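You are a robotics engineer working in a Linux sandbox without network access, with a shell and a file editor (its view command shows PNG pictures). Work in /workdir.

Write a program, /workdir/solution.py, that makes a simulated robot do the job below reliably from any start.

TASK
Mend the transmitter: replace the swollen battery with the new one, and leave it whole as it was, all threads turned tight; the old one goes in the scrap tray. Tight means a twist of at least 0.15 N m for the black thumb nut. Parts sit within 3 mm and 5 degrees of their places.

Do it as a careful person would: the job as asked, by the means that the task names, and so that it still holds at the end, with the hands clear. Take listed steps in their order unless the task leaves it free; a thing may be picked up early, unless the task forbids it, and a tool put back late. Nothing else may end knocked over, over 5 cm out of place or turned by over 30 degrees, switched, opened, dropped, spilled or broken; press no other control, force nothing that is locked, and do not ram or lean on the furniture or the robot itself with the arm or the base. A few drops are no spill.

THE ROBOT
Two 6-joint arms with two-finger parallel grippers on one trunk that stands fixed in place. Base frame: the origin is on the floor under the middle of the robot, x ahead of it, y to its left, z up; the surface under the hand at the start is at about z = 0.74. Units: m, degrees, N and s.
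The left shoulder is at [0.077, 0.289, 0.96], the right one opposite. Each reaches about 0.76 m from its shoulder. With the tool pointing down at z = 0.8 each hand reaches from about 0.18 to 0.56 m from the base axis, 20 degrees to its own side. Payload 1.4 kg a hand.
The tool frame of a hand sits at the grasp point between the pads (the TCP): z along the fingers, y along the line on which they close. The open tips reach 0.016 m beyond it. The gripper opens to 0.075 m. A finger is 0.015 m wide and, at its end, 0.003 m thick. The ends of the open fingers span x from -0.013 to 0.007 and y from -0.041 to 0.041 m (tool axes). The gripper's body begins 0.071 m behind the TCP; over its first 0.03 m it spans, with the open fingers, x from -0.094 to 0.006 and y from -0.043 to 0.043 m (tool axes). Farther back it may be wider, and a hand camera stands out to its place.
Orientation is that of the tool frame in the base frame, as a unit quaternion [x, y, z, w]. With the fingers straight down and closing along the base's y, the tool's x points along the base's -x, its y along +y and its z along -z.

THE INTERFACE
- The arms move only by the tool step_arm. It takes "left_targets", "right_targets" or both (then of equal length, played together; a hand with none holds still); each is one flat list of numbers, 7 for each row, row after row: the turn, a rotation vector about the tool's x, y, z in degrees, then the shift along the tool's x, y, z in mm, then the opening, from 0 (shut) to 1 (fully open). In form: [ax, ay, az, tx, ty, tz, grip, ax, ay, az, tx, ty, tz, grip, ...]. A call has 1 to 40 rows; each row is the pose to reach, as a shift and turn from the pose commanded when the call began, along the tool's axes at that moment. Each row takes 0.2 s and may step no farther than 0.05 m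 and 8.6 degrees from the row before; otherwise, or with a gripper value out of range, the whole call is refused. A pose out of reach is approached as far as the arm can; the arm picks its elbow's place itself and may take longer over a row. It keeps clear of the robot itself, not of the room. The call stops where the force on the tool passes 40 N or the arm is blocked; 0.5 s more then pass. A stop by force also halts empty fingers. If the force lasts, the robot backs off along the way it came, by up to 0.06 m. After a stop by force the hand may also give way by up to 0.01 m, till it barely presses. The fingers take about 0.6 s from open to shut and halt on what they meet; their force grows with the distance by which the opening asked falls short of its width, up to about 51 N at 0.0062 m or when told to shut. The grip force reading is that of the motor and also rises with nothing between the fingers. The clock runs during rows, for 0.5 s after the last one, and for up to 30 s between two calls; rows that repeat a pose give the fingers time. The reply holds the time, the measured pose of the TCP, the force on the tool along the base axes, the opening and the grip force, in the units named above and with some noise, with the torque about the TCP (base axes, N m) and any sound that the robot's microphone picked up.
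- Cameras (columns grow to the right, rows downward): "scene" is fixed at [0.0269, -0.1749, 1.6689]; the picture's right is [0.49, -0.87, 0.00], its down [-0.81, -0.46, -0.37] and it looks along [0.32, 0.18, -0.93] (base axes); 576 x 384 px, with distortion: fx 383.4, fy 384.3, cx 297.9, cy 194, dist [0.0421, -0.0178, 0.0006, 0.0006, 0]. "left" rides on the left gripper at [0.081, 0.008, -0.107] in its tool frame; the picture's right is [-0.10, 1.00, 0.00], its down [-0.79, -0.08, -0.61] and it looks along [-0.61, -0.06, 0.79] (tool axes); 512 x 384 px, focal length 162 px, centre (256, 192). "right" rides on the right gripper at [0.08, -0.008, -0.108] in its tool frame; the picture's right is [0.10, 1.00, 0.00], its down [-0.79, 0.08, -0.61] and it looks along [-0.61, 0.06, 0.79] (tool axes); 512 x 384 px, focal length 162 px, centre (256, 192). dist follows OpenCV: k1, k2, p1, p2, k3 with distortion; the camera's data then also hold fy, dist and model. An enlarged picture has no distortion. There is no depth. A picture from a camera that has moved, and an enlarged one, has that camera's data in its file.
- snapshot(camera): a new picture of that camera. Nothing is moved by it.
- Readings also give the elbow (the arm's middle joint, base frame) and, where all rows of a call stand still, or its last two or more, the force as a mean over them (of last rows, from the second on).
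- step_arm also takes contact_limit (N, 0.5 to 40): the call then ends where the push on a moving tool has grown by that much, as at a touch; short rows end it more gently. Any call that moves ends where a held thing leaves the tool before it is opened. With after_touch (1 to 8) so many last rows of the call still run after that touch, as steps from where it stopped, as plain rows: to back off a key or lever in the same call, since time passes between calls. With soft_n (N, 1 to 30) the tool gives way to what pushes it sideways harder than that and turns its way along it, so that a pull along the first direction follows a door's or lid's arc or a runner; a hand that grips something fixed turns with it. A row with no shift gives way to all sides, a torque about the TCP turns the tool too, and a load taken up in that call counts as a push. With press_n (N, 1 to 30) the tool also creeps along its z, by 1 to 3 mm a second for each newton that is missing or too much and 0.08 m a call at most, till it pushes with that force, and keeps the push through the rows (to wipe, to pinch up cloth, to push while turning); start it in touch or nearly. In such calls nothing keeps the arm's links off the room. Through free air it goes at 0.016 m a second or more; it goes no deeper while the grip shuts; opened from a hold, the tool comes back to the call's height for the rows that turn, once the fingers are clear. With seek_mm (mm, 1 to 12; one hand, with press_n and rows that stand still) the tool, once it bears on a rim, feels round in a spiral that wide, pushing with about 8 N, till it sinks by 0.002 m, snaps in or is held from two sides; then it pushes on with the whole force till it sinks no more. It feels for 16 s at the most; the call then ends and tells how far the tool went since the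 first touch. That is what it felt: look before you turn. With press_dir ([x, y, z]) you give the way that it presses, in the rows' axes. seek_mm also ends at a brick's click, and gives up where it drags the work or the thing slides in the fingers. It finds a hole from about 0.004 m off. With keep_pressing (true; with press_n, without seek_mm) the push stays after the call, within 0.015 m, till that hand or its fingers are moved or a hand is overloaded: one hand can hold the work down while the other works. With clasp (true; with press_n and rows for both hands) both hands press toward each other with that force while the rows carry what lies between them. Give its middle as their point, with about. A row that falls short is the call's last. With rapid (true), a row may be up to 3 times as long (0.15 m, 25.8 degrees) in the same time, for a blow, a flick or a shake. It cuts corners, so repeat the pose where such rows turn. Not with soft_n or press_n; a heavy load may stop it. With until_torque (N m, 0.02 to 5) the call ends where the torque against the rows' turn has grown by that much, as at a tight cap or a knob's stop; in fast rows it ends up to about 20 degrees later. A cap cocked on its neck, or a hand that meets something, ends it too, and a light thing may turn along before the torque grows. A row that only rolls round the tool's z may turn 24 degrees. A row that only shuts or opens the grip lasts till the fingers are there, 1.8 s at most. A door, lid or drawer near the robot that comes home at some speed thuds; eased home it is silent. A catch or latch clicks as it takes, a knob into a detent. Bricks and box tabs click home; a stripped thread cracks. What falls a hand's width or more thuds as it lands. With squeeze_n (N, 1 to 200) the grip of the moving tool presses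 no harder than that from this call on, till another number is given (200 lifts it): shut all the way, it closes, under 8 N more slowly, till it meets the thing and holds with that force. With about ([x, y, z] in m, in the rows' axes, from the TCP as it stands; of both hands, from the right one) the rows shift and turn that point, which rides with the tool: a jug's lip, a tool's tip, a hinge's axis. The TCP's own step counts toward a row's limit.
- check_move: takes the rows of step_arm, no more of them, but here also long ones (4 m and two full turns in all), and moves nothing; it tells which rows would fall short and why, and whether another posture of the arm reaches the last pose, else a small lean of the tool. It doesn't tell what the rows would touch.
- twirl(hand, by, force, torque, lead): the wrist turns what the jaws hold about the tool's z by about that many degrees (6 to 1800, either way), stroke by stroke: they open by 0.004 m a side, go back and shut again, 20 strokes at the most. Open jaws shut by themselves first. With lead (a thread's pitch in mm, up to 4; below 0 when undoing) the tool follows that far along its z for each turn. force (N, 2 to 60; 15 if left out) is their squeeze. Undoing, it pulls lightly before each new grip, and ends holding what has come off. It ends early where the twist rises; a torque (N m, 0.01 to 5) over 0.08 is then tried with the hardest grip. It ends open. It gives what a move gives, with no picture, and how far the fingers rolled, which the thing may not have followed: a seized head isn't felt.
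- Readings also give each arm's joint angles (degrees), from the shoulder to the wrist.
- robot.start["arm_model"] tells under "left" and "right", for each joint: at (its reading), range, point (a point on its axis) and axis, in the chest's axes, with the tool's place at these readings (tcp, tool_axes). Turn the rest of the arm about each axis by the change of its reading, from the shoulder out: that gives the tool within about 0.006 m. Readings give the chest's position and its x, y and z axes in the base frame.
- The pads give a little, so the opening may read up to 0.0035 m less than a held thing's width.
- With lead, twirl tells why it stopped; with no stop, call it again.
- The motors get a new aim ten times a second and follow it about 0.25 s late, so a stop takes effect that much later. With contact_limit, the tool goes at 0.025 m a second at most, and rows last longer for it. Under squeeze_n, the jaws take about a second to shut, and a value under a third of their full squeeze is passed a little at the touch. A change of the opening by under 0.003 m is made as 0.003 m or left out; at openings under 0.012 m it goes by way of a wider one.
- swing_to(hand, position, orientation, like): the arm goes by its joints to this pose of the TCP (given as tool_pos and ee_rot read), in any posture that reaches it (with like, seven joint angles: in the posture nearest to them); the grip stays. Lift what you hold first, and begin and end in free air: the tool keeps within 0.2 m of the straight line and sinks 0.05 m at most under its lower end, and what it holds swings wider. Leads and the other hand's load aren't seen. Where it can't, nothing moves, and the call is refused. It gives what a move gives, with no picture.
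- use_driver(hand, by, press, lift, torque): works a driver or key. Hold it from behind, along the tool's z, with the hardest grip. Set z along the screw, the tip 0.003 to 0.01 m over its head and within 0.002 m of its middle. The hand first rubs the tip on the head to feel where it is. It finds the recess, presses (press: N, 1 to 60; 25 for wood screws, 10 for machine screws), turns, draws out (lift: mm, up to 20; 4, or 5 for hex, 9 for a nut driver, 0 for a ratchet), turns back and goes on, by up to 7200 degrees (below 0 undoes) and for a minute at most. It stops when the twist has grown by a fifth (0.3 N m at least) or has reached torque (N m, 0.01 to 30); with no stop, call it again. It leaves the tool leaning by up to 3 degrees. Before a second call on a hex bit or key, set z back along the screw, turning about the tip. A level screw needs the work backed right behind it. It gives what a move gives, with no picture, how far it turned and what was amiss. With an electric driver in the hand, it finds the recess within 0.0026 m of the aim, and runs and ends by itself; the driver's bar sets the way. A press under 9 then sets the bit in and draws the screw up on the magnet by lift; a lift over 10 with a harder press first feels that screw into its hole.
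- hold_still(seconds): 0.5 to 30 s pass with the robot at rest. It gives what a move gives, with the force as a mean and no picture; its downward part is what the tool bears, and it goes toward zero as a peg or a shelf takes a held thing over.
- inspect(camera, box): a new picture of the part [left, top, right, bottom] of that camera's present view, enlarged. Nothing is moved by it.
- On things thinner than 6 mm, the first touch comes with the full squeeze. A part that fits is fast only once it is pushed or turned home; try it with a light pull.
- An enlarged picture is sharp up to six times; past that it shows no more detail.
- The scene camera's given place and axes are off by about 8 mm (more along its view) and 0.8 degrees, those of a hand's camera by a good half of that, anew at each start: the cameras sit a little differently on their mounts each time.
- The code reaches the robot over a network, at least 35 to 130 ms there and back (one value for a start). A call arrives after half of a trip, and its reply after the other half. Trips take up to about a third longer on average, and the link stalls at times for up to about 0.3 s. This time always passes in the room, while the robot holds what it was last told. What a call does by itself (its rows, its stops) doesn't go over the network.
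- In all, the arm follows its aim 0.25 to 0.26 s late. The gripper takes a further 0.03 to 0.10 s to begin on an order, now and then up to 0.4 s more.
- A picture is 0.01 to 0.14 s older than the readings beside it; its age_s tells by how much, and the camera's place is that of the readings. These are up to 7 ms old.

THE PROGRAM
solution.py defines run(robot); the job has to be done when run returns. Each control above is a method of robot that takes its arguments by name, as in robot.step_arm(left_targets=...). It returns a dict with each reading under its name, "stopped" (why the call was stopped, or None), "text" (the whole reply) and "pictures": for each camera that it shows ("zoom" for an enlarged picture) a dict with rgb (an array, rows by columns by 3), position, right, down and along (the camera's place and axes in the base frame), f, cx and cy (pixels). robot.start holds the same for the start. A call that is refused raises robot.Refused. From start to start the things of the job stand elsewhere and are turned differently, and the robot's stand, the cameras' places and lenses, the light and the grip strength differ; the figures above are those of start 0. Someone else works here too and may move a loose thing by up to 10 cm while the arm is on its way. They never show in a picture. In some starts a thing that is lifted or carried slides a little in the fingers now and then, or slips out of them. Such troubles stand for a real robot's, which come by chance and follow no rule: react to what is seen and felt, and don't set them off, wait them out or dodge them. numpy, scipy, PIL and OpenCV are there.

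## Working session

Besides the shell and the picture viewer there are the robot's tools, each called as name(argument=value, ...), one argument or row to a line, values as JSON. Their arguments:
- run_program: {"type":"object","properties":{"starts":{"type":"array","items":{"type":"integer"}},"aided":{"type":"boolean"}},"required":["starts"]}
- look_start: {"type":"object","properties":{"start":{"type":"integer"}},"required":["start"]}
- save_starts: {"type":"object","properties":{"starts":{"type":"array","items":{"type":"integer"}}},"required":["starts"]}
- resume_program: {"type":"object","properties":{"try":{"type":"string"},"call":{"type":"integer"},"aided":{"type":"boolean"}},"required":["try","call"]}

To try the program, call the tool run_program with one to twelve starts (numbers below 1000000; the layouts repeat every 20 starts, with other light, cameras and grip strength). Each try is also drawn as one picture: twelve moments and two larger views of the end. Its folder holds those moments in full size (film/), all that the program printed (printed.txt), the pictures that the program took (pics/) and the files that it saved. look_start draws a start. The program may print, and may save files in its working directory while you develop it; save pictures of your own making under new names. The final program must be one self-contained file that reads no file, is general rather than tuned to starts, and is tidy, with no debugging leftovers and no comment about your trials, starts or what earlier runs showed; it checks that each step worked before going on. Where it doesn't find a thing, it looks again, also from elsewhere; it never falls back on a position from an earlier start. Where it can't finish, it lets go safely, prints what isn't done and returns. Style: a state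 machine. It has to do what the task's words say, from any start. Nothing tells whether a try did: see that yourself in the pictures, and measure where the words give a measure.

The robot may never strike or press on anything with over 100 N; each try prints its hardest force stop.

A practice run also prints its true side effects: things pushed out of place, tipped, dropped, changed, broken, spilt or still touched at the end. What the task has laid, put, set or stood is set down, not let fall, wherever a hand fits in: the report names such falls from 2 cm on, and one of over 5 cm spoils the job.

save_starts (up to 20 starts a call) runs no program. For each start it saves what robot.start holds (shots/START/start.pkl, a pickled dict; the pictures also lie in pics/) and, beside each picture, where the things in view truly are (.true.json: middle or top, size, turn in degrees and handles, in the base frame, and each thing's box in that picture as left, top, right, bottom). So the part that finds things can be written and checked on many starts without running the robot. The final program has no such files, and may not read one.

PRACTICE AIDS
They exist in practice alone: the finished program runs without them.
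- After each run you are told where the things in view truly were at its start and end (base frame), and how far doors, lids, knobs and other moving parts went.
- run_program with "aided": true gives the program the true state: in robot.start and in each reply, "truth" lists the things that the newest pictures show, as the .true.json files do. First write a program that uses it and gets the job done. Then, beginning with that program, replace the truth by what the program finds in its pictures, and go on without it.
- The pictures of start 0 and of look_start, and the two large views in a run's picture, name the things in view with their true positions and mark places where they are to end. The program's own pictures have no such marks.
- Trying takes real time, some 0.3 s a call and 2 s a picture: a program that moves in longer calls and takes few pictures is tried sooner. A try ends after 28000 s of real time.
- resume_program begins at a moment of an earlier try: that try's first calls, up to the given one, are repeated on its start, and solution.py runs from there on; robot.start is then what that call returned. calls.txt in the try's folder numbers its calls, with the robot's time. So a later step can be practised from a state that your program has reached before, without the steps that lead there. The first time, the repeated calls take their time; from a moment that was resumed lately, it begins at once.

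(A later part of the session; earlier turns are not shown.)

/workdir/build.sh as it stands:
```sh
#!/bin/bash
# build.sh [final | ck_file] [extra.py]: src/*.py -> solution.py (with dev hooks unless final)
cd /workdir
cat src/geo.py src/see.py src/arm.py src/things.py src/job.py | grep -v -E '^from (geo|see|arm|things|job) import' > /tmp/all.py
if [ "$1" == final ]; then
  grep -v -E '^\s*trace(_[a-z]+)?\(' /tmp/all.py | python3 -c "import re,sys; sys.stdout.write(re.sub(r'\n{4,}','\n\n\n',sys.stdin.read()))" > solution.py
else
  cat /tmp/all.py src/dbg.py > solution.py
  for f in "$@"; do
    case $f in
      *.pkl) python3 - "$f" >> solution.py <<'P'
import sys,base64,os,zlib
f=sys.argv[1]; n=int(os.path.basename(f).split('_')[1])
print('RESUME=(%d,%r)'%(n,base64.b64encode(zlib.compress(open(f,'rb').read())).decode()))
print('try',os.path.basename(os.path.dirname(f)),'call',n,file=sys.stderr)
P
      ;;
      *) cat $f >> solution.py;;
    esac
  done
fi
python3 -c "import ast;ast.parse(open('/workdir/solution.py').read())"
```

run_program(
  starts=[110,111,112,113,114,115,116,117,118,119],
  aided=false,
)

```text
start 110: the program ran to its end; ended at 1086 s after 911 calls; force stops 0; side effects: none; picture: runs/035_start110/film.png
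truly, at the start (base frame, m): transmitter housing middle [0.358, 0.094, 0.766], turned -24.0 degrees; screen board middle [0.343, 0.06, 0.774], turned -24.0 degrees; orange key pad middle [0.33, 0.03, 0.776], turned -24.0 degrees; white face plate middle [0.343, 0.06, 0.785], turned -24.0 degrees; new battery middle [0.523, -0.084, 0.749], turned 112.0 degrees; black thumb nut middle [0.27, 0.048, 0.786], turned -24.0 degrees; black thumb nut middle [0.384, -0.002, 0.786], turned -24.0 degrees; blue stick knob middle [0.296, 0.098, 0.79], turned -24.0 degrees; blue stick knob middle [0.403, 0.051, 0.79], turned -24.0 degrees; scrap top [0.285, -0.22, 0.744], turned -90.0 degrees; scrap tray middle [0.285, -0.22, 0.754], turned -90.0 degrees
truly, at the end (base frame, m): transmitter housing middle [0.358, 0.084, 0.766], turned -25.0 degrees; screen board middle [0.342, 0.05, 0.774], turned -25.0 degrees; orange key pad middle [0.328, 0.021, 0.776], turned -25.0 degrees; white face plate middle [0.342, 0.051, 0.785], turned -25.0 degrees; new battery middle [0.342, 0.05, 0.754], turned -26.0 degrees; black thumb nut middle [0.269, 0.041, 0.786], turned 15.0 degrees; black thumb nut middle [0.381, -0.013, 0.786], turned -3.0 degrees; blue stick knob middle [0.297, 0.089, 0.79], turned 4.0 degrees; blue stick knob middle [0.402, 0.04, 0.79], turned -116.0 degrees; swollen battery middle [0.284, -0.221, 0.753], turned -14.0 degrees; scrap top [0.291, -0.22, 0.744], turned -90.0 degrees; scrap tray middle [0.291, -0.22, 0.754], turned -90.0 degrees
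carry: the screen board has left the fingers
The battery is changed and the transmitter is whole.

start 111: the program ran to its end; ended at 1105 s after 923 calls; force stops 0; side effects: none; picture: runs/035_start111/film.png
truly, at the start (base frame, m): transmitter housing middle [0.475, 0.154, 0.766], turned -97.0 degrees; screen board middle [0.438, 0.159, 0.774], turned -97.0 degrees; orange key pad middle [0.406, 0.162, 0.776], turned -97.0 degrees; white face plate middle [0.438, 0.159, 0.785], turned -97.0 degrees; new battery middle [0.423, -0.048, 0.749], turned 150.0 degrees; black thumb nut middle [0.406, 0.225, 0.786], turned -97.0 degrees; black thumb nut middle [0.391, 0.102, 0.786], turned -97.0 degrees; blue stick knob middle [0.461, 0.214, 0.79], turned -97.0 degrees; blue stick knob middle [0.447, 0.099, 0.79], turned -97.0 degrees; scrap top [0.335, -0.22, 0.744], turned -90.0 degrees; scrap tray middle [0.335, -0.22, 0.754], turned -90.0 degrees
truly, at the end (base frame, m): transmitter housing middle [0.466, 0.153, 0.766], turned -98.0 degrees; screen board middle [0.428, 0.159, 0.774], turned -98.0 degrees; orange key pad middle [0.397, 0.163, 0.776], turned -99.0 degrees; white face plate middle [0.429, 0.158, 0.785], turned -99.0 degrees; new battery middle [0.429, 0.159, 0.754], turned -99.0 degrees; black thumb nut middle [0.398, 0.226, 0.786], turned -77.0 degrees; black thumb nut middle [0.38, 0.103, 0.786], turned -58.0 degrees; blue stick knob middle [0.453, 0.214, 0.79], turned -97.0 degrees; blue stick knob middle [0.436, 0.099, 0.79], turned -22.0 degrees; swollen battery middle [0.33, -0.224, 0.753], turned -166.0 degrees; scrap top [0.335, -0.22, 0.744], turned -90.0 degrees; scrap tray middle [0.335, -0.22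, 0.754], turned -90.0 degrees
carry: the new battery has left the fingers
The battery is changed and the transmitter is whole.

start 112: the program ran to its end; ended at 1043 s after 845 calls; force stops 0; side effects: none; picture: runs/035_start112/film.png
truly, at the start (base frame, m): transmitter housing middle [0.395, 0.196, 0.766], turned -114.0 degrees; screen board middle [0.361, 0.212, 0.774], turned -114.0 degrees; orange key pad middle [0.332, 0.225, 0.776], turned -114.0 degrees; white face plate middle [0.361, 0.212, 0.785], turned -114.0 degrees; new battery middle [0.441, -0.003, 0.749], turned 53.0 degrees; black thumb nut middle [0.35, 0.285, 0.786], turned -114.0 degrees; black thumb nut middle [0.299, 0.172, 0.786], turned -114.0 degrees; blue stick knob middle [0.399, 0.258, 0.79], turned -114.0 degrees; blue stick knob middle [0.351, 0.153, 0.79], turned -114.0 degrees; scrap top [0.285, -0.17, 0.744], turned -90.0 degrees; scrap tray middle [0.285, -0.17, 0.754], turned -90.0 degrees
truly, at the end (base frame, m): transmitter housing middle [0.382, 0.199, 0.766], turned -116.0 degrees; screen board middle [0.348, 0.215, 0.774], turned -116.0 degrees; orange key pad middle [0.319, 0.228, 0.776], turned -116.0 degrees; white face plate middle [0.348, 0.214, 0.785], turned -116.0 degrees; new battery middle [0.348, 0.215, 0.754], turned -116.0 degrees; black thumb nut middle [0.339, 0.288, 0.786], turned -72.0 degrees; black thumb nut middle [0.285, 0.177, 0.786], turned -70.0 degrees; blue stick knob middle [0.388, 0.26, 0.79], turned -115.0 degrees; blue stick knob middle [0.337, 0.156, 0.79], turned -80.0 degrees; swollen battery middle [0.288, -0.176, 0.753], turned -47.0 degrees; scrap top [0.289, -0.176, 0.744], turned -89.0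 degrees; scrap tray middle [0.289, -0.176, 0.754], turned -89.0 degrees
The battery is changed and the transmitter is whole.

start 113: the program ran to its end; ended at 1039 s after 942 calls; force stops 0; side effects: none; picture: runs/035_start113/film.png
truly, at the start (base frame, m): transmitter housing middle [0.368, 0.163, 0.766], turned -96.0 degrees; screen board middle [0.33, 0.167, 0.774], turned -96.0 degrees; orange key pad middle [0.299, 0.171, 0.776], turned -96.0 degrees; white face plate middle [0.33, 0.167, 0.785], turned -96.0 degrees; new battery middle [0.48, -0.013, 0.749], turned -156.0 degrees; black thumb nut middle [0.297, 0.233, 0.786], turned -96.0 degrees; black thumb nut middle [0.284, 0.11, 0.786], turned -96.0 degrees; blue stick knob middle [0.352, 0.223, 0.79], turned -96.0 degrees; blue stick knob middle [0.34, 0.108, 0.79], turned -96.0 degrees; scrap top [0.268, -0.049, 0.744], turned -91.0 degrees; scrap tray middle [0.268, -0.049, 0.754], turned -91.0 degrees; leaflet middle [0.688, -0.045, 0.873], turned -82.0 degrees
truly, at the end (base frame, m): transmitter housing middle [0.363, 0.163, 0.766], turned -98.0 degrees; screen board middle [0.326, 0.169, 0.774], turned -98.0 degrees; orange key pad middle [0.294, 0.172, 0.776], turned -98.0 degrees; white face plate middle [0.326, 0.169, 0.785], turned -97.0 degrees; black thumb nut middle [0.295, 0.235, 0.786], turned -77.0 degrees; black thumb nut middle [0.278, 0.112, 0.786], turned -50.0 degrees; blue stick knob middle [0.585, 0.226, 0.749], turned -88.0 degrees; blue stick knob middle [0.521, 0.192, 0.749], turned -95.0 degrees; swollen battery middle [0.268, -0.046, 0.753], turned -154.0 degrees; scrap top [0.273, -0.047, 0.744], turned -91.0 degrees; scrap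 tray middle [0.273, -0.047, 0.754], turned -91.0 degrees
carry: the screen board has left the fingers
plan: no way is seen to bring the stick knob to the seat
plan: no way is seen to bring the stick knob to the seat
plan: no way is seen to bring the stick knob to the seat
plan: no way is seen to bring the stick knob to the seat
plan: no way is seen to bring the stick knob to the seat
plan: no way is seen to bring the stick knob to the seat
plan: no way is seen to bring the stick knob to the seat
plan: no way is seen to bring the stick knob to the seat
plan: no way is seen to bring the stick knob to the seat
plan: no way is seen to bring the stick knob to the seat
plan: no way is seen to bring the stick knob to the seat
plan: no way is seen to bring the stick knob to the seat
plan: no way is seen to bring the stick knob to the seat
plan: no way is seen to bring the stick knob to the seat
plan: no way is seen to bring the stick knob to the seat
plan: no way is seen to bring the stick knob to the seat
plan: no way is seen to bring the stick knob to the seat
plan: no way is seen to bring the stick knob to the seat
plan: no way is seen to bring the stick knob to the seat
Not done: the stick knob is still to go to the seat.
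Not done: the stick knob is still to go to the seat.

start 114: the program ran to its end; ended at 1030 s after 881 calls; force stops 0; side effects: none; picture: runs/035_start114/film.png
truly, at the start (base frame, m): transmitter housing middle [0.512, 0.282, 0.766], turned -137.0 degrees; screen board middle [0.486, 0.31, 0.774], turned -137.0 degrees; orange key pad middle [0.465, 0.333, 0.776], turned -137.0 degrees; white face plate middle [0.486, 0.31, 0.785], turned -137.0 degrees; new battery middle [0.651, 0.025, 0.749], turned 104.0 degrees; black thumb nut middle [0.504, 0.381, 0.786], turned -137.0 degrees; black thumb nut middle [0.414, 0.296, 0.786], turned -137.0 degrees; blue stick knob middle [0.54, 0.338, 0.79], turned -137.0 degrees; blue stick knob middle [0.455, 0.258, 0.79], turned -137.0 degrees; scrap top [0.447, -0.002, 0.744], turned 110.0 degrees; scrap tray middle [0.447, -0.002, 0.754], turned 110.0 degrees
truly, at the end (base frame, m): transmitter housing middle [0.513, 0.281, 0.766], turned -137.0 degrees; screen board middle [0.487, 0.309, 0.774], turned -137.0 degrees; orange key pad middle [0.465, 0.332, 0.776], turned -137.0 degrees; white face plate middle [0.486, 0.308, 0.785], turned -137.0 degrees; new battery middle [0.487, 0.308, 0.754], turned -137.0 degrees; black thumb nut middle [0.504, 0.38, 0.786], turned -86.0 degrees; black thumb nut middle [0.414, 0.295, 0.786], turned -92.0 degrees; blue stick knob middle [0.54, 0.336, 0.79], turned 16.0 degrees; blue stick knob middle [0.456, 0.257, 0.79], turned 165.0 degrees; swollen battery middle [0.448, -0.005, 0.753], turned 124.0 degrees; scrap top [0.451, -0.007, 0.744], turned 110.0 degrees
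The battery is changed and the transmitter is whole.

start 115: the program ran to its end; ended at 1136 s after 938 calls; force stops 0; side effects: none; picture: runs/035_start115/film.png
truly, at the start (base frame, m): transmitter housing middle [0.39, 0.045, 0.766], turned -87.0 degrees; screen board middle [0.353, 0.043, 0.774], turned -87.0 degrees; orange key pad middle [0.321, 0.041, 0.776], turned -87.0 degrees; white face plate middle [0.353, 0.043, 0.785], turned -87.0 degrees; new battery middle [0.632, -0.226, 0.749], turned -125.0 degrees; black thumb nut middle [0.31, 0.103, 0.786], turned -87.0 degrees; black thumb nut middle [0.316, -0.021, 0.786], turned -87.0 degrees; blue stick knob middle [0.366, 0.102, 0.79], turned -87.0 degrees; blue stick knob middle [0.372, -0.014, 0.79], turned -87.0 degrees; scrap top [0.335, -0.27, 0.744], turned -90.0 degrees; scrap tray middle [0.335, -0.27, 0.754], turned -90.0 degrees; leaflet middle [0.652, 0.127, 0.873], turned -84.0 degrees
truly, at the end (base frame, m): transmitter housing middle [0.377, 0.045, 0.766], turned -92.0 degrees; screen board middle [0.339, 0.047, 0.774], turned -93.0 degrees; orange key pad middle [0.308, 0.049, 0.776], turned -93.0 degrees; white face plate middle [0.34, 0.047, 0.785], turned -93.0 degrees; black thumb nut middle [0.303, 0.111, 0.786], turned -161.0 degrees; black thumb nut middle [0.297, -0.013, 0.786], turned 147.0 degrees; blue stick knob middle [0.358, 0.104, 0.79], turned -123.0 degrees; blue stick knob middle [0.353, -0.012, 0.79], turned -95.0 degrees; swollen battery middle [0.331, -0.271, 0.753], turned -138.0 degrees; scrap top [0.335, -0.27, 0.744], turned -90.0 degrees; scrap tray middle [0.335, -0.27, 0.754], turned -90.0 degrees
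The battery is changed and the transmitter is whole.

start 116: the program ran to its end; ended at 1073 s after 886 calls; force stops 0; side effects: none; picture: runs/035_start116/film.png
truly, at the start (base frame, m): transmitter housing middle [0.469, 0.117, 0.766], turned -35.0 degrees; screen board middle [0.448, 0.086, 0.774], turned -35.0 degrees; orange key pad middle [0.429, 0.06, 0.776], turned -35.0 degrees; white face plate middle [0.448, 0.086, 0.785], turned -35.0 degrees; new battery middle [0.484, -0.079, 0.749], turned 68.0 degrees; black thumb nut middle [0.374, 0.089, 0.786], turned -35.0 degrees; black thumb nut middle [0.475, 0.018, 0.786], turned -35.0 degrees; blue stick knob middle [0.409, 0.133, 0.79], turned -35.0 degrees; blue stick knob middle [0.504, 0.066, 0.79], turned -35.0 degrees; scrap top [0.385, -0.22, 0.744], turned -90.0 degrees; scrap tray middle [0.385, -0.22, 0.754], turned -90.0 degrees
truly, at the end (base frame, m): transmitter housing middle [0.473, 0.116, 0.766], turned -35.0 degrees; screen board middle [0.451, 0.086, 0.774], turned -35.0 degrees; orange key pad middle [0.433, 0.059, 0.776], turned -35.0 degrees; white face plate middle [0.451, 0.086, 0.785], turned -35.0 degrees; new battery middle [0.451, 0.086, 0.754], turned -35.0 degrees; black thumb nut middle [0.377, 0.089, 0.786], turned -126.0 degrees; black thumb nut middle [0.479, 0.017, 0.786], turned 34.0 degrees; blue stick knob middle [0.413, 0.132, 0.79], turned -33.0 degrees; blue stick knob middle [0.508, 0.065, 0.79], turned -35.0 degrees; swollen battery middle [0.385, -0.228, 0.753], turned -87.0 degrees; scrap top [0.389, -0.227, 0.744], turned -89.0 degrees; scrap tray middle [0.389, -0.227, 0.754], turned -89.0 degrees
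The battery is changed and the transmitter is whole.

start 117: the program ran to its end; ended at 930 s after 778 calls; force stops 0; side effects: none; picture: runs/035_start117/film.png
truly, at the start (base frame, m): transmitter housing middle [0.405, 0.304, 0.766], turned -93.0 degrees; screen board middle [0.368, 0.306, 0.774], turned -93.0 degrees; orange key pad middle [0.336, 0.307, 0.776], turned -93.0 degrees; white face plate middle [0.368, 0.306, 0.785], turned -93.0 degrees; new battery middle [0.242, 0.11, 0.749], turned -27.0 degrees; black thumb nut middle [0.33, 0.37, 0.786], turned -93.0 degrees; black thumb nut middle [0.325, 0.246, 0.786], turned -93.0 degrees; blue stick knob middle [0.386, 0.363, 0.79], turned -93.0 degrees; blue stick knob middle [0.381, 0.247, 0.79], turned -93.0 degrees; scrap top [0.48, -0.004, 0.744], turned -153.0 degrees; scrap tray middle [0.48, -0.004, 0.754], turned -153.0 degrees; leaflet middle [0.639, 0.326, 0.873], turned -88.0 degrees
truly, at the end (base frame, m): transmitter housing middle [0.397, 0.303, 0.766], turned -95.0 degrees; screen board middle [0.359, 0.306, 0.774], turned -95.0 degrees; orange key pad middle [0.328, 0.309, 0.776], turned -95.0 degrees; white face plate middle [0.36, 0.306, 0.785], turned -95.0 degrees; new battery middle [0.36, 0.306, 0.754], turned -95.0 degrees; black thumb nut middle [0.325, 0.371, 0.786], turned -74.0 degrees; black thumb nut middle [0.314, 0.248, 0.786], turned -88.0 degrees; blue stick knob middle [0.381, 0.363, 0.79], turned -66.0 degrees; blue stick knob middle [0.371, 0.247, 0.79], turned -92.0 degrees; swollen battery middle [0.482, -0.008, 0.753], turned -15.0 degrees; scrap top [0.488, -0.007, 0.744], turned -153.0 degrees; leaflet middle [0.639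, 0.326, 0.873], turned -88.0 degrees
The battery is changed and the transmitter is whole.

start 118: the program ran to its end; ended at 781 s after 639 calls; force stops 0; side effects: none; picture: runs/035_start118/film.png
truly, at the start (base frame, m): transmitter housing middle [0.39, 0.302, 0.766], turned -117.0 degrees; screen board middle [0.357, 0.32, 0.774], turned -117.0 degrees; orange key pad middle [0.329, 0.334, 0.776], turned -117.0 degrees; white face plate middle [0.357, 0.32, 0.785], turned -117.0 degrees; new battery middle [0.23, 0.106, 0.749], turned -70.0 degrees; black thumb nut middle [0.35, 0.393, 0.786], turned -117.0 degrees; black thumb nut middle [0.293, 0.283, 0.786], turned -117.0 degrees; blue stick knob middle [0.398, 0.364, 0.79], turned -117.0 degrees; blue stick knob middle [0.345, 0.261, 0.79], turned -117.0 degrees; scrap top [0.285, -0.12, 0.744], turned -90.0 degrees; scrap tray middle [0.285, -0.12, 0.754], turned -90.0 degrees; leaflet middle [0.664, 0.169, 0.873], turned -90.0 degrees
truly, at the end (base frame, m): transmitter housing middle [0.384, 0.309, 0.766], turned -114.0 degrees; screen board middle [0.261, 0.464, 0.748], turned 1.0 degrees; orange key pad middle [0.261, 0.432, 0.75], turned 1.0 degrees; white face plate middle [0.439, 0.502, 0.752], turned -29.0 degrees; new battery middle [0.23, 0.106, 0.749], turned -70.0 degrees; black thumb nut middle [0.4, 0.121, 0.747], turned -89.0 degrees; black thumb nut middle [0.461, 0.101, 0.747], turned -35.0 degrees; blue stick knob middle [0.296, 0.18, 0.749], turned -149.0 degrees; blue stick knob middle [0.357, 0.161, 0.749], turned -117.0 degrees; swollen battery middle [0.35, 0.325, 0.755], turned -114.0 degrees; scrap top [0.285, -0.12, 0.744], turned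 -90.0 degrees; scrap tray middle [0.285, -0.12, 0.754], turned -90.0 degrees
pry: the swollen battery does not come out
pry: the swollen battery does not come out
pry: the swollen battery does not come out
pry: the swollen battery does not come out
pry: the swollen battery does not come out
pry: the swollen battery does not come out
pry: the swollen battery does not come out
pry: the swollen battery does not come out
pry: the swollen battery does not come out
pry: the swollen battery does not come out
pry: the swollen battery does not come out
pry: the swollen battery does not come out
pry: the swollen battery does not come out
pry: the swollen battery does not come out
pry: the swollen battery does not come out
pry: the swollen battery does not come out
pry: the swollen battery does not come out
pry: the swollen battery does not come out
pry: the swollen battery does not come out
pry: the swollen battery does not come out
Not done: the swollen battery is still to go to the tray.
Not done: the new battery is still to go to the seat.
Not done: the screen board is still to go to the seat.
Not done: the face plate is still to go to the seat.
Not done: the thumb nut is still to go to the seat.
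Not done: the thumb nut is still to go to the seat.
Not done: the stick knob is still to go to the seat.
Not done: the stick knob is still to go to the seat.

start 119: the program ran to its end; ended at 1102 s after 891 calls; force stops 0; side effects: none; picture: runs/035_start119/film.png
truly, at the start (base frame, m): transmitter housing middle [0.539, 0.083, 0.766], turned -28.0 degrees; screen board middle [0.522, 0.05, 0.774], turned -28.0 degrees; orange key pad middle [0.507, 0.022, 0.776], turned -28.0 degrees; white face plate middle [0.522, 0.05, 0.785], turned -28.0 degrees; new battery middle [0.51, -0.129, 0.749], turned -68.0 degrees; black thumb nut middle [0.448, 0.044, 0.786], turned -28.0 degrees; black thumb nut middle [0.558, -0.014, 0.786], turned -28.0 degrees; blue stick knob middle [0.478, 0.092, 0.79], turned -28.0 degrees; blue stick knob middle [0.581, 0.037, 0.79], turned -28.0 degrees; scrap top [0.435, -0.27, 0.744], turned -90.0 degrees; scrap tray middle [0.435, -0.27, 0.754], turned -90.0 degrees
truly, at the end (base frame, m): transmitter housing middle [0.539, 0.084, 0.766], turned -29.0 degrees; screen board middle [0.521, 0.051, 0.774], turned -28.0 degrees; orange key pad middle [0.506, 0.023, 0.776], turned -28.0 degrees; white face plate middle [0.521, 0.051, 0.785], turned -29.0 degrees; new battery middle [0.521, 0.051, 0.754], turned -29.0 degrees; black thumb nut middle [0.448, 0.046, 0.786], turned 33.0 degrees; black thumb nut middle [0.556, -0.014, 0.786], turned -15.0 degrees; blue stick knob middle [0.478, 0.093, 0.79], turned -61.0 degrees; blue stick knob middle [0.58, 0.037, 0.79], turned -28.0 degrees; swollen battery middle [0.432, -0.272, 0.753], turned -136.0 degrees; scrap top [0.435, -0.27, 0.744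], turned -90.0 degrees; scrap tray middle [0.435, -0.27, 0.754], turned -90.0 degrees
The battery is changed and the transmitter is whole.
```

View /workdir/runs/035_start113/film.png

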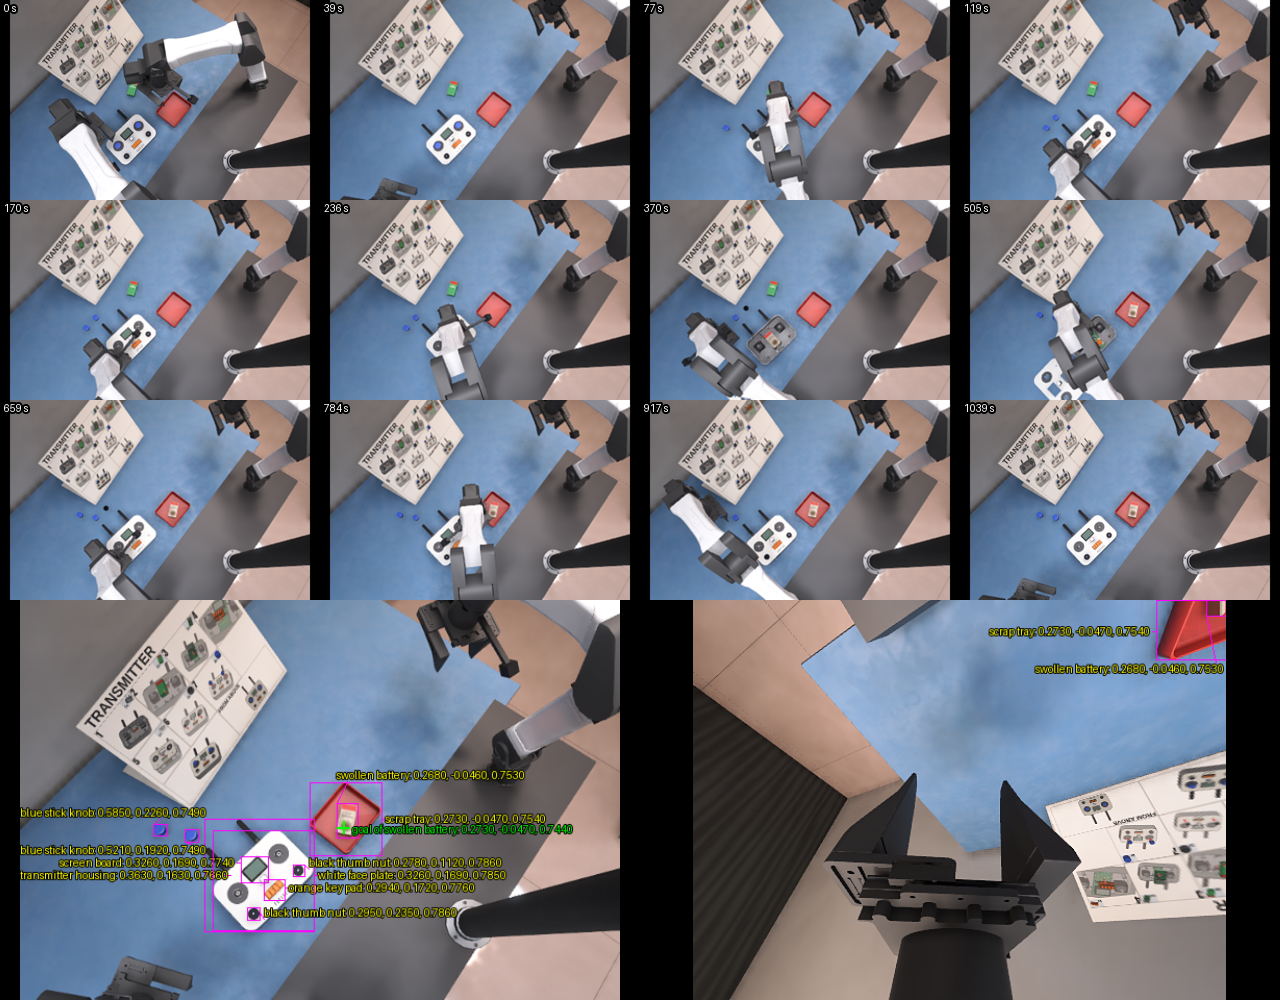

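View /workdir/runs/035_start118/film.png

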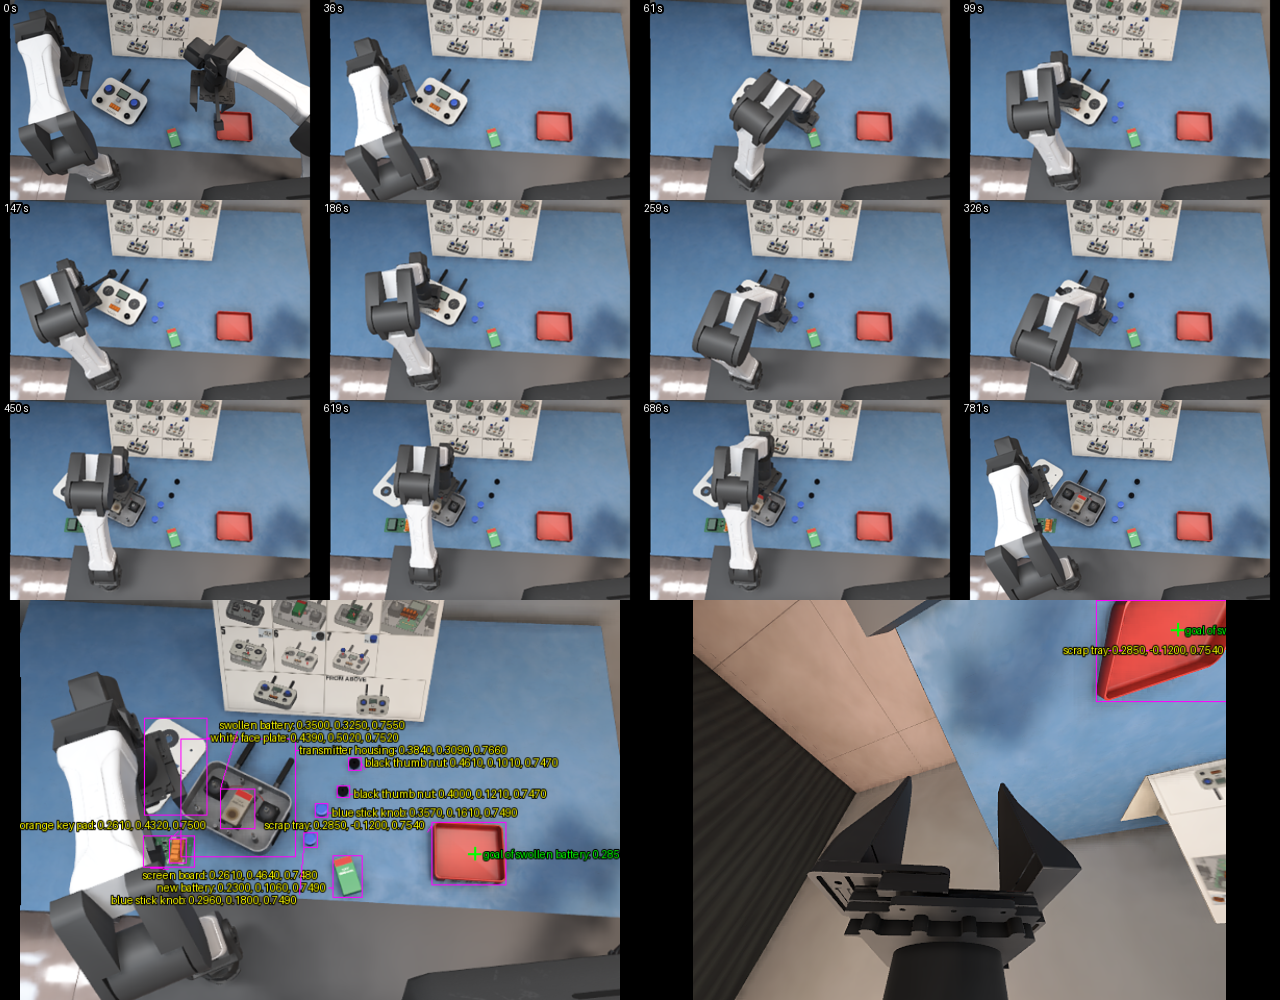

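```bash
cd /workdir && cat src/dbg.py && cat x/stop.py && cat states.sh && cat t/base.py t/sub.py
```

```text
import io, base64, traceback, pickle, time
np.set_printoptions(precision=1, suppress=True, linewidth=220)
RESUME = None; PAD = 1300
class Dev:
    robot = None; n = 0; truth = []; logs = []
def fmt(x):
    if isinstance(x, np.ndarray) and x.shape == (4, 4): return f'[{x[0,3]:.1f} {x[1,3]:.1f} {x[2,3]:.1f} y{yaw_of(x):.1f} t{min(tilt_of(x),180-tilt_of(x)):.1f}]'
    if isinstance(x, (float, np.floating)): return f'{x:.2f}'
    return str(x)
def trace(*a):
    print(f'{Dev.robot.calls if Dev.robot else 0:4d}', *[fmt(x) for x in a])
def trace_move(a):
    r = a.reply
    print(f'{Dev.robot.calls:4d}     . {a.side[0]} t{r["time_s"]:.0f}', fmt(a.tool), 'F', np.array(r[a.side + '_ft_force']), 'Mz', r[a.side + '_wrist_torque'][2], f'w{a.width:.1f}', 'lead', np.array2string(a.aim - a.q, precision=2))
def overlay(view, shape, T, covers, text=''):
    k = 1 if view.size[0] > 600 else 1.5
    im = cv2.resize(view.rgb, None, fx=k, fy=k, interpolation=cv2.INTER_CUBIC)[..., ::-1].copy()
    seen = shape.seen_from(inv(T)[:3, 3])
    i, uv, n = edges_in(view, seen, T, covers)
    if len(i):
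        off, st = match(view, uv, n, seen.contrasts[i], 3)
        for p, o, s in zip(uv, off, st):
            cv2.circle(im, tuple(np.round(((p + 0.5) * k - 0.5) * 8).astype(int)), 9, (0, 255, 0) if abs(o) < 1.3 and s > 3 else (0, 0, 255), -1, cv2.LINE_AA, 3)
    cv2.putText(im, text, (5, im.shape[0] - 8), 0, 0.7, (0, 255, 255), 2)
    return im
def trace_fit(arm, name, view, shape, guess, T, covers, quality):
    d = inv(guess) @ T
    trace('   fit', name, f'q={quality:.2f}', 'd', d[:3, 3], turn_of(d), 'at', arm.eye @ T, 'lean', turn_of(arm.lean), f'lift {arm.lift:.1f}')
    tag = f'fit_{Dev.robot.calls:04d}_{name.replace(" ", "")}'
    cv2.imwrite(tag + '.jpg', overlay(view, shape, T, covers, f'{name} {quality:.2f}'))
    Dev.logs.append(dict(call=Dev.robot.calls, name=name, rgb=cv2.imencode('.png', view.rgb)[1], f=view.f, centre=view.centre, guess=guess, T=T, covers=covers, quality=quality, tool=arm.tool, mount=arm.mount))
def trace_truth(*names):
    H = [t for t in Dev.truth if t['name'] == 'transmitter housing']
    S = flat(*(1000 * np.array(H[0]['centre'][:2])), 740, H[0]['yaw']) @ flat(0, -37.5, 0) if H else None
    for t in Dev.truth:
        if 'centre' in t and any(n in t['name'] for n in names):
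            c = 1000 * np.array(t['centre'])
            if H and len(names) == 1 and np.abs(apply(inv(S), c)[:2]).max() > 100: continue
            print('        truth', t['name'], c, 'yaw', t['yaw'], 'tilt', t['tilt'], *(('rel', apply(inv(S), c)) if H else ()))
class Proxy:
    def __init__(self, r): self.r = r; self.start = r.start; self.Refused = r.Refused; self.calls = 0; self.t = 0
    def __getattr__(self, name):
        f = getattr(self.r, name)
        def g(**k):
            self.calls += 1; out = f(**k); self.t = out.get('time_s', self.t)
            if out.get('truth'): Dev.truth = out['truth']
            extra = [l for l in out['text'].split('\n') if l and not l.startswith(('left_', 'right_', 'chest', 'time', 'left joints', 'right joints', 'stops so'))]
            if extra and name not in ('snapshot', 'inspect'): print(f'{self.calls:4d}  ##', name, extra)
            return out
        return g
def trace_state(job, state):
    robot = Dev.robot
    print(f'{robot.calls:4d} == {state.__name__} t={robot.t:.0f} cpu={time.process_time():.0f}', getattr(job.part, 'name', ''), job.to)
    class P(pickle.Pickler):
        def persistent_id(self, o):
            if o is robot: return 'robot'
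            if isinstance(o, type) and globals().get(o.__name__) is o: return o.__name__
    for a in job.arms: a.reply = {k: v for k, v in a.reply.items() if k not in ('pictures', 'truth')}
    with open(f'ck_{robot.calls:04d}_{state.__name__}.pkl', 'wb') as f: P(f).dump((job, state.__name__))
    if STOP and STOP(job, state.__name__): raise SystemExit
STOP = None
def run(robot):
    Dev.robot = p = Proxy(robot); Dev.truth = robot.start.get('truth') or []
    try:
        if RESUME:
            class U(pickle.Unpickler):
                def persistent_load(self, k): return p if k == 'robot' else globals()[k]
            p.calls = RESUME[0]
            job, name = U(io.BytesIO(zlib.decompress(base64.b64decode(RESUME[1])))).load()
            job.run(getattr(job, START or name))
        else:
            job = Job(p); job.run(job.prepare)
    except SystemExit: print('STOPPED')
    except Exception: print(traceback.format_exc())
    finally:
        pickle.dump(Dev.logs, open('log.pkl', 'wb'))
        print(' ' * PAD)
import zlib
START = None
def trace_survey(job, views):
    for t in (job.body, job.tray, job.body.new): trace('FOUND', t.name, t.pose)
    pickle.dump([(a.side, a.true(read) @ a.mount, cv2.imencode('.png', v.rgb)[1], a.covers()) for a, read, v in views], open('survey.pkl', 'wb'))
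    cv2.imwrite('map.png', draw_map(job))
def draw_map(job, k=4):
    top = job.top
    im = np.zeros(top.bare.shape + (3,), np.uint8) + 60
    im[top.to_edge > 0] = (150, 110, 80); im[top.bare] = (220, 160, 110); im[top.white] = (200, 200, 200); im[top.to_tall == 0] = (200, 100, 220)
    im = cv2.resize(im[::-1, ::-1].copy(), None, fx=k, fy=k, interpolation=cv2.INTER_NEAREST)
    px = lambda P: np.c_[(805 - P[:, 1]) * k / 10, (995 - P[:, 0]) * k / 10].round().astype(np.int32)
    for t in (job.body, job.tray, *job.body.parts):
        for T, c in ((t.pose if t.place in ('loose', 'tray') else None, (0, 0, 0)), (t.spot, (0, 255, 255))):
            if T is not None: cv2.polylines(im, [px(apply(T, t.corners()[:4]))], True, c)
    return im
def trace_map(job): cv2.imwrite(f'map_{Dev.robot.calls:04d}.png', draw_map(job))
def trace_look(job):
    if Dev.truth:
        job.arm.picture(); trace_truth(job.part.name.split()[0] if 'batt' in job.part.name else job.part.name[-5:])
def trace_error(e):
    if not isinstance(e, Trouble): print(traceback.format_exc())
STOP = lambda job, name: job.troubles >= 4 or job.errands > 30
#!/bin/bash
# states.sh run_prefix: errands and troubles
for d in /workdir/runs/$1*; do echo "--- $(basename $d)"; grep -E "== (approach|slide|report|finish)|^[A-Za-z_ ]+: |Error|##" $d/printed.txt | grep -v -E "heard: (pop|snap)'\]|twist|torque" | sed -E 's/ cpu=[0-9]+//; s/== approach //; s/ +/ /g; s/(stick|thumb|face|screen|key) //; s/ battery//' | cut -c1-${2:-110} | awk '/^ ?[0-9]+ t=/{printf "%s;", $0; next} {print "\n   " $0}'; echo; done
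import sys; sys.path.insert(0,'/workdir/src')
import builtins
src=''.join(l for f in ('geo','see','arm','things','job','dbg') if __import__('os').path.exists(f'/workdir/src/{f}.py') for l in open(f'/workdir/src/{f}.py') if not l.startswith(('from geo ','from see ','from arm ','from things ')))
exec(compile(src,'all','exec'))
def sheet(ims,cols,w,path='/workdir/m.png'):
    ims=[cv2.resize(i,(w,w*3//4),interpolation=cv2.INTER_AREA) for i in ims]
    while len(ims)%cols: ims.append(ims[0]*0)
    cv2.imwrite(path,np.vstack([np.hstack(ims[i:i+cols]) for i in range(0,len(ims),cols)]))
def logged(e):
    v=View.__new__(View); v.rgb=cv2.imdecode(e['rgb'],1); v.f=e['f']; v.centre=e['centre']; v.size=np.array(v.rgb.shape[1::-1]); v.blurs={}
    return v
import json,glob
def things(k):
    out={}
    for f in sorted(glob.glob(f'/workdir/shots/{k%20}/pics/*.true.json')):
        d=json.load(open(f)); d=d if isinstance(d,list) else d.get('things',d)
        for t in d: out.setdefault(t['name'],t)
    return out
def true_pose(k,name):
    d=things(k).get(name)
    return d and flat(d['centre'][0]*1000,d['centre'][1]*1000,740,d['yaw'])
def sub(f, a, b, n=1):
    s = open(f).read()
    assert s.count(a) >= 1, (f, a)
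    assert n == 0 or s.count(a) == n, (f, a, s.count(a))
    open(f, 'w').write(s.replace(a, b))
G, S, A, J, T, D = ('/workdir/src/%s.py' % n for n in ('geo', 'see', 'arm', 'job', 'things', 'dbg'))
```

```bash
cd /workdir && cp solution.py bak/final_035.py && echo 'STOP = lambda job, name: job.troubles >= 5 or job.errands > 30' > x/stop5.py && ./build.sh x/stop5.py
```

```text
(no output)
```

run_program(
  starts=[113,118,105,109],
  aided=true,
)

```text
start 113: the program ran to its end; ended at 988 s after 863 calls; force stops 0; side effects: none; picture: runs/036_start113/film.png
truly, at the start (base frame, m): transmitter housing middle [0.368, 0.163, 0.766], turned -96.0 degrees; screen board middle [0.33, 0.167, 0.774], turned -96.0 degrees; orange key pad middle [0.299, 0.171, 0.776], turned -96.0 degrees; white face plate middle [0.33, 0.167, 0.785], turned -96.0 degrees; new battery middle [0.48, -0.013, 0.749], turned -156.0 degrees; black thumb nut middle [0.297, 0.233, 0.786], turned -96.0 degrees; black thumb nut middle [0.284, 0.11, 0.786], turned -96.0 degrees; blue stick knob middle [0.352, 0.223, 0.79], turned -96.0 degrees; blue stick knob middle [0.34, 0.108, 0.79], turned -96.0 degrees; scrap top [0.268, -0.049, 0.744], turned -91.0 degrees; scrap tray middle [0.268, -0.049, 0.754], turned -91.0 degrees; leaflet middle [0.688, -0.045, 0.873], turned -82.0 degrees
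truly, at the end (base frame, m): transmitter housing middle [0.364, 0.165, 0.766], turned -99.0 degrees; screen board middle [0.327, 0.171, 0.774], turned -99.0 degrees; orange key pad middle [0.295, 0.176, 0.776], turned -99.0 degrees; white face plate middle [0.327, 0.171, 0.785], turned -99.0 degrees; black thumb nut middle [0.297, 0.238, 0.786], turned -70.0 degrees; black thumb nut middle [0.278, 0.115, 0.786], turned -52.0 degrees; blue stick knob middle [0.352, 0.225, 0.79], turned -98.0 degrees; blue stick knob middle [0.334, 0.111, 0.79], turned -130.0 degrees; swollen battery middle [0.263, -0.049, 0.753], turned -155.0 degrees; scrap top [0.265, -0.05, 0.744], turned -91.0 degrees; scrap tray middle [0.265, -0.05, 0.754], turned -91.0 degrees
]
 857  ## step_arm ['heard: snap']
 857     . l t980 [334.7 117.0 795.6 y-123.9 t0.9] F [-1.9 -0.1 19.5] Mz 0.04 w23.7 lead [ 0.23  4.47  3.07 -3.11  5.74  0.24]
 858     . l t981 [334.4 116.1 796.4 y-123.7 t0.7] F [-4.2  1.4  3.8] Mz 0.02 w23.4 lead [ 0.11  0.43  0.68 -0.65  0.81  0.15]
        truth blue stick knob [352. 225. 790.] yaw -98.0 tilt 0 rel [-57.4  16.3  50. ]
        truth blue stick knob [334. 111. 790.] yaw -130.0 tilt 0 rel [58.  16.3 50. ]
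 859 == release t=981 cpu=72 stick knob seat
 860     . l t982 [334.8 115.8 795.6 y-123.7 t0.7] F [-1.6 -0.2  1.8] Mz 0.0 w37.5 lead [ 0.11  0.19  0.57 -0.23  0.3   0.16]
 861     . l t983 [333.5 115.0 826.6 y-123.6 t0.9] F [ 0.4 -0.4 -1.4] Mz 0.0 w37.5 lead [ 0.3  -0.79 -0.57  0.16  0.28 -0.12]
 861 == plan t=983 cpu=72 stick knob seat
 861 == finish t=983 cpu=72 stick knob seat
 862     . l t984 [334.1 115.3 826.8 y-123.6 t0.7] F [ 0.4  0.4 -0.2] Mz 0.03 w49.5 lead [ 0.16 -0.74 -0.49  0.28  0.31 -0.  ]
 863     . l t988 [267.5 397.4 957.0 y-154.9 t10.0] F [ 0.6 -0.4 -0.7] Mz 0.03 w49.5 lead [ 0.18 -0.89 -0.37  1.14 -0.42 -0.43]
 863 == report t=988 cpu=72 stick knob seat
The battery is changed and the transmitter is whole.

start 118: the program ran to its end; ended at 465 s after 347 calls; force stops 0; side effects: rc shell is still touched; rc swollen is still touched; picture: runs/036_start118/film.png
truly, at the start (base frame, m): transmitter housing middle [0.39, 0.302, 0.766], turned -117.0 degrees; screen board middle [0.357, 0.32, 0.774], turned -117.0 degrees; orange key pad middle [0.329, 0.334, 0.776], turned -117.0 degrees; white face plate middle [0.357, 0.32, 0.785], turned -117.0 degrees; new battery middle [0.23, 0.106, 0.749], turned -70.0 degrees; black thumb nut middle [0.35, 0.393, 0.786], turned -117.0 degrees; black thumb nut middle [0.293, 0.283, 0.786], turned -117.0 degrees; blue stick knob middle [0.398, 0.364, 0.79], turned -117.0 degrees; blue stick knob middle [0.345, 0.261, 0.79], turned -117.0 degrees; scrap top [0.285, -0.12, 0.744], turned -90.0 degrees; scrap tray middle [0.285, -0.12, 0.754], turned -90.0 degrees; leaflet middle [0.664, 0.169, 0.873], turned -90.0 degrees
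truly, at the end (base frame, m): transmitter housing middle [0.386, 0.309, 0.772], turned -116.0 degrees; screen board middle [0.259, 0.463, 0.748], turned 1.0 degrees; orange key pad middle [0.26, 0.431, 0.75], turned 1.0 degrees; white face plate middle [0.44, 0.502, 0.752], turned -29.0 degrees; new battery middle [0.23, 0.106, 0.749], turned -70.0 degrees; black thumb nut middle [0.401, 0.122, 0.747], turned -88.0 degrees; black thumb nut middle [0.46, 0.103, 0.747], turned -34.0 degrees; blue stick knob middle [0.3, 0.179, 0.749], turned -151.0 degrees; blue stick knob middle [0.357, 0.16, 0.749], turned -115.0 degrees; swollen battery middle [0.353, 0.325, 0.758], turned -116.0 degrees; scrap top [0.285, -0.12, 0.744], turned -90.0 degrees; scrap tray middle [0.285, -0.12, 0.754], turned -90.0 degrees; leaflet middle [0.664, 0.169, 0.873], turned -90.0 degrees
.0 y153.4 t12.1] F [0.3 0.1 0.7] Mz 0.01 w51.7 lead [ 0.12  0.33  0.55 -0.37 -0.31 -0.53]
 340     . l t460 [351.4 326.9 762.5 y153.5 t12.0] F [-0.2 -0.1  0. ] Mz 0.01 w51.7 lead [ 0.15  0.82  0.22 -0.19 -0.33 -0.56]
 341     . l t460 [351.5 326.9 761.9 y153.5 t11.9] F [ 0.5 -0.7  2.9] Mz 0.0 w51.7 lead [ 0.14  1.24  0.43 -0.62 -0.32 -0.55]
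 342     . l t461 [351.8 326.9 761.5 y153.5 t11.9] F [ 0.1 -0.5  4.5] Mz -0.03 w51.7 lead [ 0.15  1.61  0.56 -1.05 -0.32 -0.55]
 343     . l t462 [350.7 326.8 762.3 y153.3 t12.1] F [-0.8 -0.4  3.9] Mz 0.03 w35.7 lead [ 0.17  0.57  0.49 -0.69 -0.28 -0.42]
 344     . l t463 [351.6 326.6 762.2 y153.4 t9.5] F [ 2.2 -1.5  1.4] Mz 0.0 w35.7 lead [ 0.45 -0.77  1.25 -2.18 -1.06 -0.79]
 345     . l t463 [350.9 327.1 763.0 y153.3 t5.6] F [ 1.5 -0.5  1.7] Mz 0.0 w35.7 lead [ 0.46 -0.57  1.19 -2.13 -1.16 -0.68]
 346     . l t464 [350.4 327.2 762.6 y153.3 t0.9] F [ 4.2 -0.6  1.2] Mz 0.0 w35.7 lead [ 0.58 -0.56  1.21 -1.91 -1.32 -0.75]
 347     . l t465 [349.9 327.5 762.4 y153.2 t5.2] F [ 2.9 -1.4  2.6] Mz 0.0 w35.7 lead [ 0.54 -0.34  1.06 -1.49 -1.2  -0.62]
pry: the swollen battery does not come out
 347 == recover t=465 cpu=22 swollen battery tray
STOPPED

start 105: the program ran to its end; ended at 1076 s after 890 calls; force stops 1, the hardest at 40 N; side effects: none; picture: runs/036_start105/film.png
truly, at the start (base frame, m): transmitter housing middle [0.52, 0.254, 0.766], turned -134.0 degrees; screen board middle [0.493, 0.28, 0.774], turned -134.0 degrees; orange key pad middle [0.47, 0.302, 0.776], turned -134.0 degrees; white face plate middle [0.493, 0.28, 0.785], turned -134.0 degrees; new battery middle [0.552, -0.16, 0.749], turned 168.0 degrees; black thumb nut middle [0.507, 0.352, 0.786], turned -134.0 degrees; black thumb nut middle [0.421, 0.264, 0.786], turned -134.0 degrees; blue stick knob middle [0.545, 0.31, 0.79], turned -134.0 degrees; blue stick knob middle [0.464, 0.227, 0.79], turned -134.0 degrees; scrap top [0.351, -0.043, 0.744], turned 54.0 degrees; scrap tray middle [0.351, -0.043, 0.754], turned 54.0 degrees
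truly, at the end (base frame, m): transmitter housing middle [0.508, 0.261, 0.766], turned -131.0 degrees; screen board middle [0.479, 0.286, 0.774], turned -131.0 degrees; orange key pad middle [0.455, 0.306, 0.776], turned -131.0 degrees; white face plate middle [0.48, 0.285, 0.785], turned -131.0 degrees; black thumb nut middle [0.49, 0.359, 0.786], turned -39.0 degrees; black thumb nut middle [0.409, 0.265, 0.786], turned -114.0 degrees; blue stick knob middle [0.53, 0.319, 0.79], turned -130.0 degrees; blue stick knob middle [0.454, 0.231, 0.79], turned -166.0 degrees; swollen battery middle [0.345, -0.042, 0.753], turned 136.0 degrees; scrap top [0.351, -0.043, 0.744], turned 54.0 degrees; scrap tray middle [0.351, -0.043, 0.754], turned 54.0 degrees

 884  ## step_arm ['heard: snap']
 884     . l t1065 [455.7 227.2 793.9 y74.0 t0.3] F [ 2.1  0.8 19.6] Mz -0.02 w23.5 lead [-0.16  5.61  3.6   0.23 -5.15  0.12]
 885     . l t1066 [456.8 228.1 796.7 y73.9 t0.6] F [ 1.4 -1.1  4.3] Mz 0.03 w23.5 lead [-0.11  0.88  0.78  0.1  -0.72  0.14]
        truth blue stick knob [530. 319. 790.] yaw -130.0 tilt 0 rel [-58.2  16.1  50. ]
        truth blue stick knob [454. 231. 790.] yaw -166.0 tilt 0 rel [58.1 16.4 50. ]
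 886 == release t=1066 cpu=45 stick knob seat
 887     . l t1067 [456.2 228.3 795.2 y73.9 t0.7] F [-0.6  0.1  2.1] Mz 0.0 w37.6 lead [-0.08  0.3   0.76  0.09 -0.26  0.13]
 888     . l t1068 [457.1 227.0 826.0 y73.9 t0.7] F [-0.4  0.1 -1.1] Mz 0.0 w37.6 lead [-0.21 -1.1  -0.07 -0.01 -0.21  0.34]
 888 == plan t=1068 cpu=45 stick knob seat
 888 == finish t=1068 cpu=45 stick knob seat
 889     . l t1070 [457.4 226.2 825.7 y73.8 t0.7] F [-0.6  0.1 -0.2] Mz -0.01 w49.5 lead [-0.11 -0.99 -0.09  0.14 -0.21  0.37]
 890     . l t1076 [269.1 396.1 959.9 y-155.3 t10.4] F [0.8 1.  0.4] Mz -0.06 w49.5 lead [ 0.42 -0.58  0.4   0.65  0.39  0.44]
 890 == report t=1076 cpu=45 stick knob seat
The battery is changed and the transmitter is whole.

start 109: the program ran to its end; ended at 1071 s after 885 calls; force stops 0; side effects: none; picture: runs/036_start109/film.png
truly, at the start (base frame, m): transmitter housing middle [0.492, 0.048, 0.766], turned -99.0 degrees; screen board middle [0.455, 0.054, 0.774], turned -99.0 degrees; orange key pad middle [0.424, 0.059, 0.776], turned -99.0 degrees; white face plate middle [0.455, 0.054, 0.785], turned -99.0 degrees; new battery middle [0.323, 0.229, 0.749], turned 2.0 degrees; black thumb nut middle [0.425, 0.121, 0.786], turned -99.0 degrees; black thumb nut middle [0.406, -0.002, 0.786], turned -99.0 degrees; blue stick knob middle [0.48, 0.109, 0.79], turned -99.0 degrees; blue stick knob middle [0.462, -0.006, 0.79], turned -99.0 degrees; scrap top [0.335, -0.17, 0.744], turned -90.0 degrees; scrap tray middle [0.335, -0.17, 0.754], turned -90.0 degrees
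truly, at the end (base frame, m): transmitter housing middle [0.49, 0.046, 0.766], turned -100.0 degrees; screen board middle [0.453, 0.052, 0.774], turned -100.0 degrees; orange key pad middle [0.422, 0.058, 0.776], turned -100.0 degrees; white face plate middle [0.454, 0.053, 0.785], turned -100.0 degrees; black thumb nut middle [0.424, 0.12, 0.786], turned -80.0 degrees; black thumb nut middle [0.404, -0.002, 0.786], turned -56.0 degrees; blue stick knob middle [0.479, 0.107, 0.79], turned -99.0 degrees; blue stick knob middle [0.46, -0.008, 0.79], turned -94.0 degrees; swollen battery middle [0.334, -0.171, 0.753], turned -153.0 degrees; scrap top [0.331, -0.172, 0.744], turned -90.0 degrees; scrap tray middle [0.331, -0.172, 0.754], turned -90.0 degrees
  0.51 -0.24  0.34 -0.27  0.25]
 878     . l t1057 [377.0 103.5 799.7 y68.1 t0.3] F [-0.3 -0.2  1.7] Mz -0.04 w13.2 lead [-0.04  0.48 -0.2  -0.15 -0.14  0.16]
 879     . l t1061 [451.7 50.0 801.2 y81.4 t0.6] F [-4.9  4.7 -3.8] Mz -0.06 w13.2 lead [-0.06 -0.12 -2.59 -2.76  0.22  0.5 ]
 880    fit transmitter q=0.99 d [ 0.1  1.5 -0.1] [-0.1  0.1 -0.3] at [456.1 49.0 741.7 y-99.0 t0.5] lean [-0.5  1.6  0. ] lift -2.2
 881     . l t1062 [456.1 46.0 803.1 y81.5 t1.3] F [ 3.5 -2.6  0.6] Mz -0.02 w30.4 lead [-0.05 -0.17  0.53  0.01  0.34  0.32]
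 882     . l t1063 [455.7 46.2 846.3 y81.6 t1.0] F [-1.7  1.9 -1.3] Mz -0.05 w30.4 lead [-0.03 -1.6   0.22 -0.11  0.35  0.26]
 883    fit transmitter q=1.00 d [ 0.1 -1.8 -0.1] [-0.5  0.1  0. ] at [453.9 49.3 739.9 y-98.9 t0.5] lean [-0.6  2.1  0. ] lift -3.8
 883 == finish t=1063 cpu=45 stick knob seat
 884     . l t1065 [456.4 45.8 846.5 y81.6 t1.7] F [ 1.3 -1.4  0. ] Mz -0.02 w42.4 lead [-0.03 -0.97 -0.    0.09  0.32  0.26]
 885     . l t1071 [271.5 398.1 963.0 y-155.2 t11.2] F [1.2 0.  0. ] Mz -0.04 w42.4 lead [ 0.27 -0.59  0.34  0.68  0.27  0.49]
 885 == report t=1071 cpu=45 stick knob seat
The battery is changed and the transmitter is whole.
```

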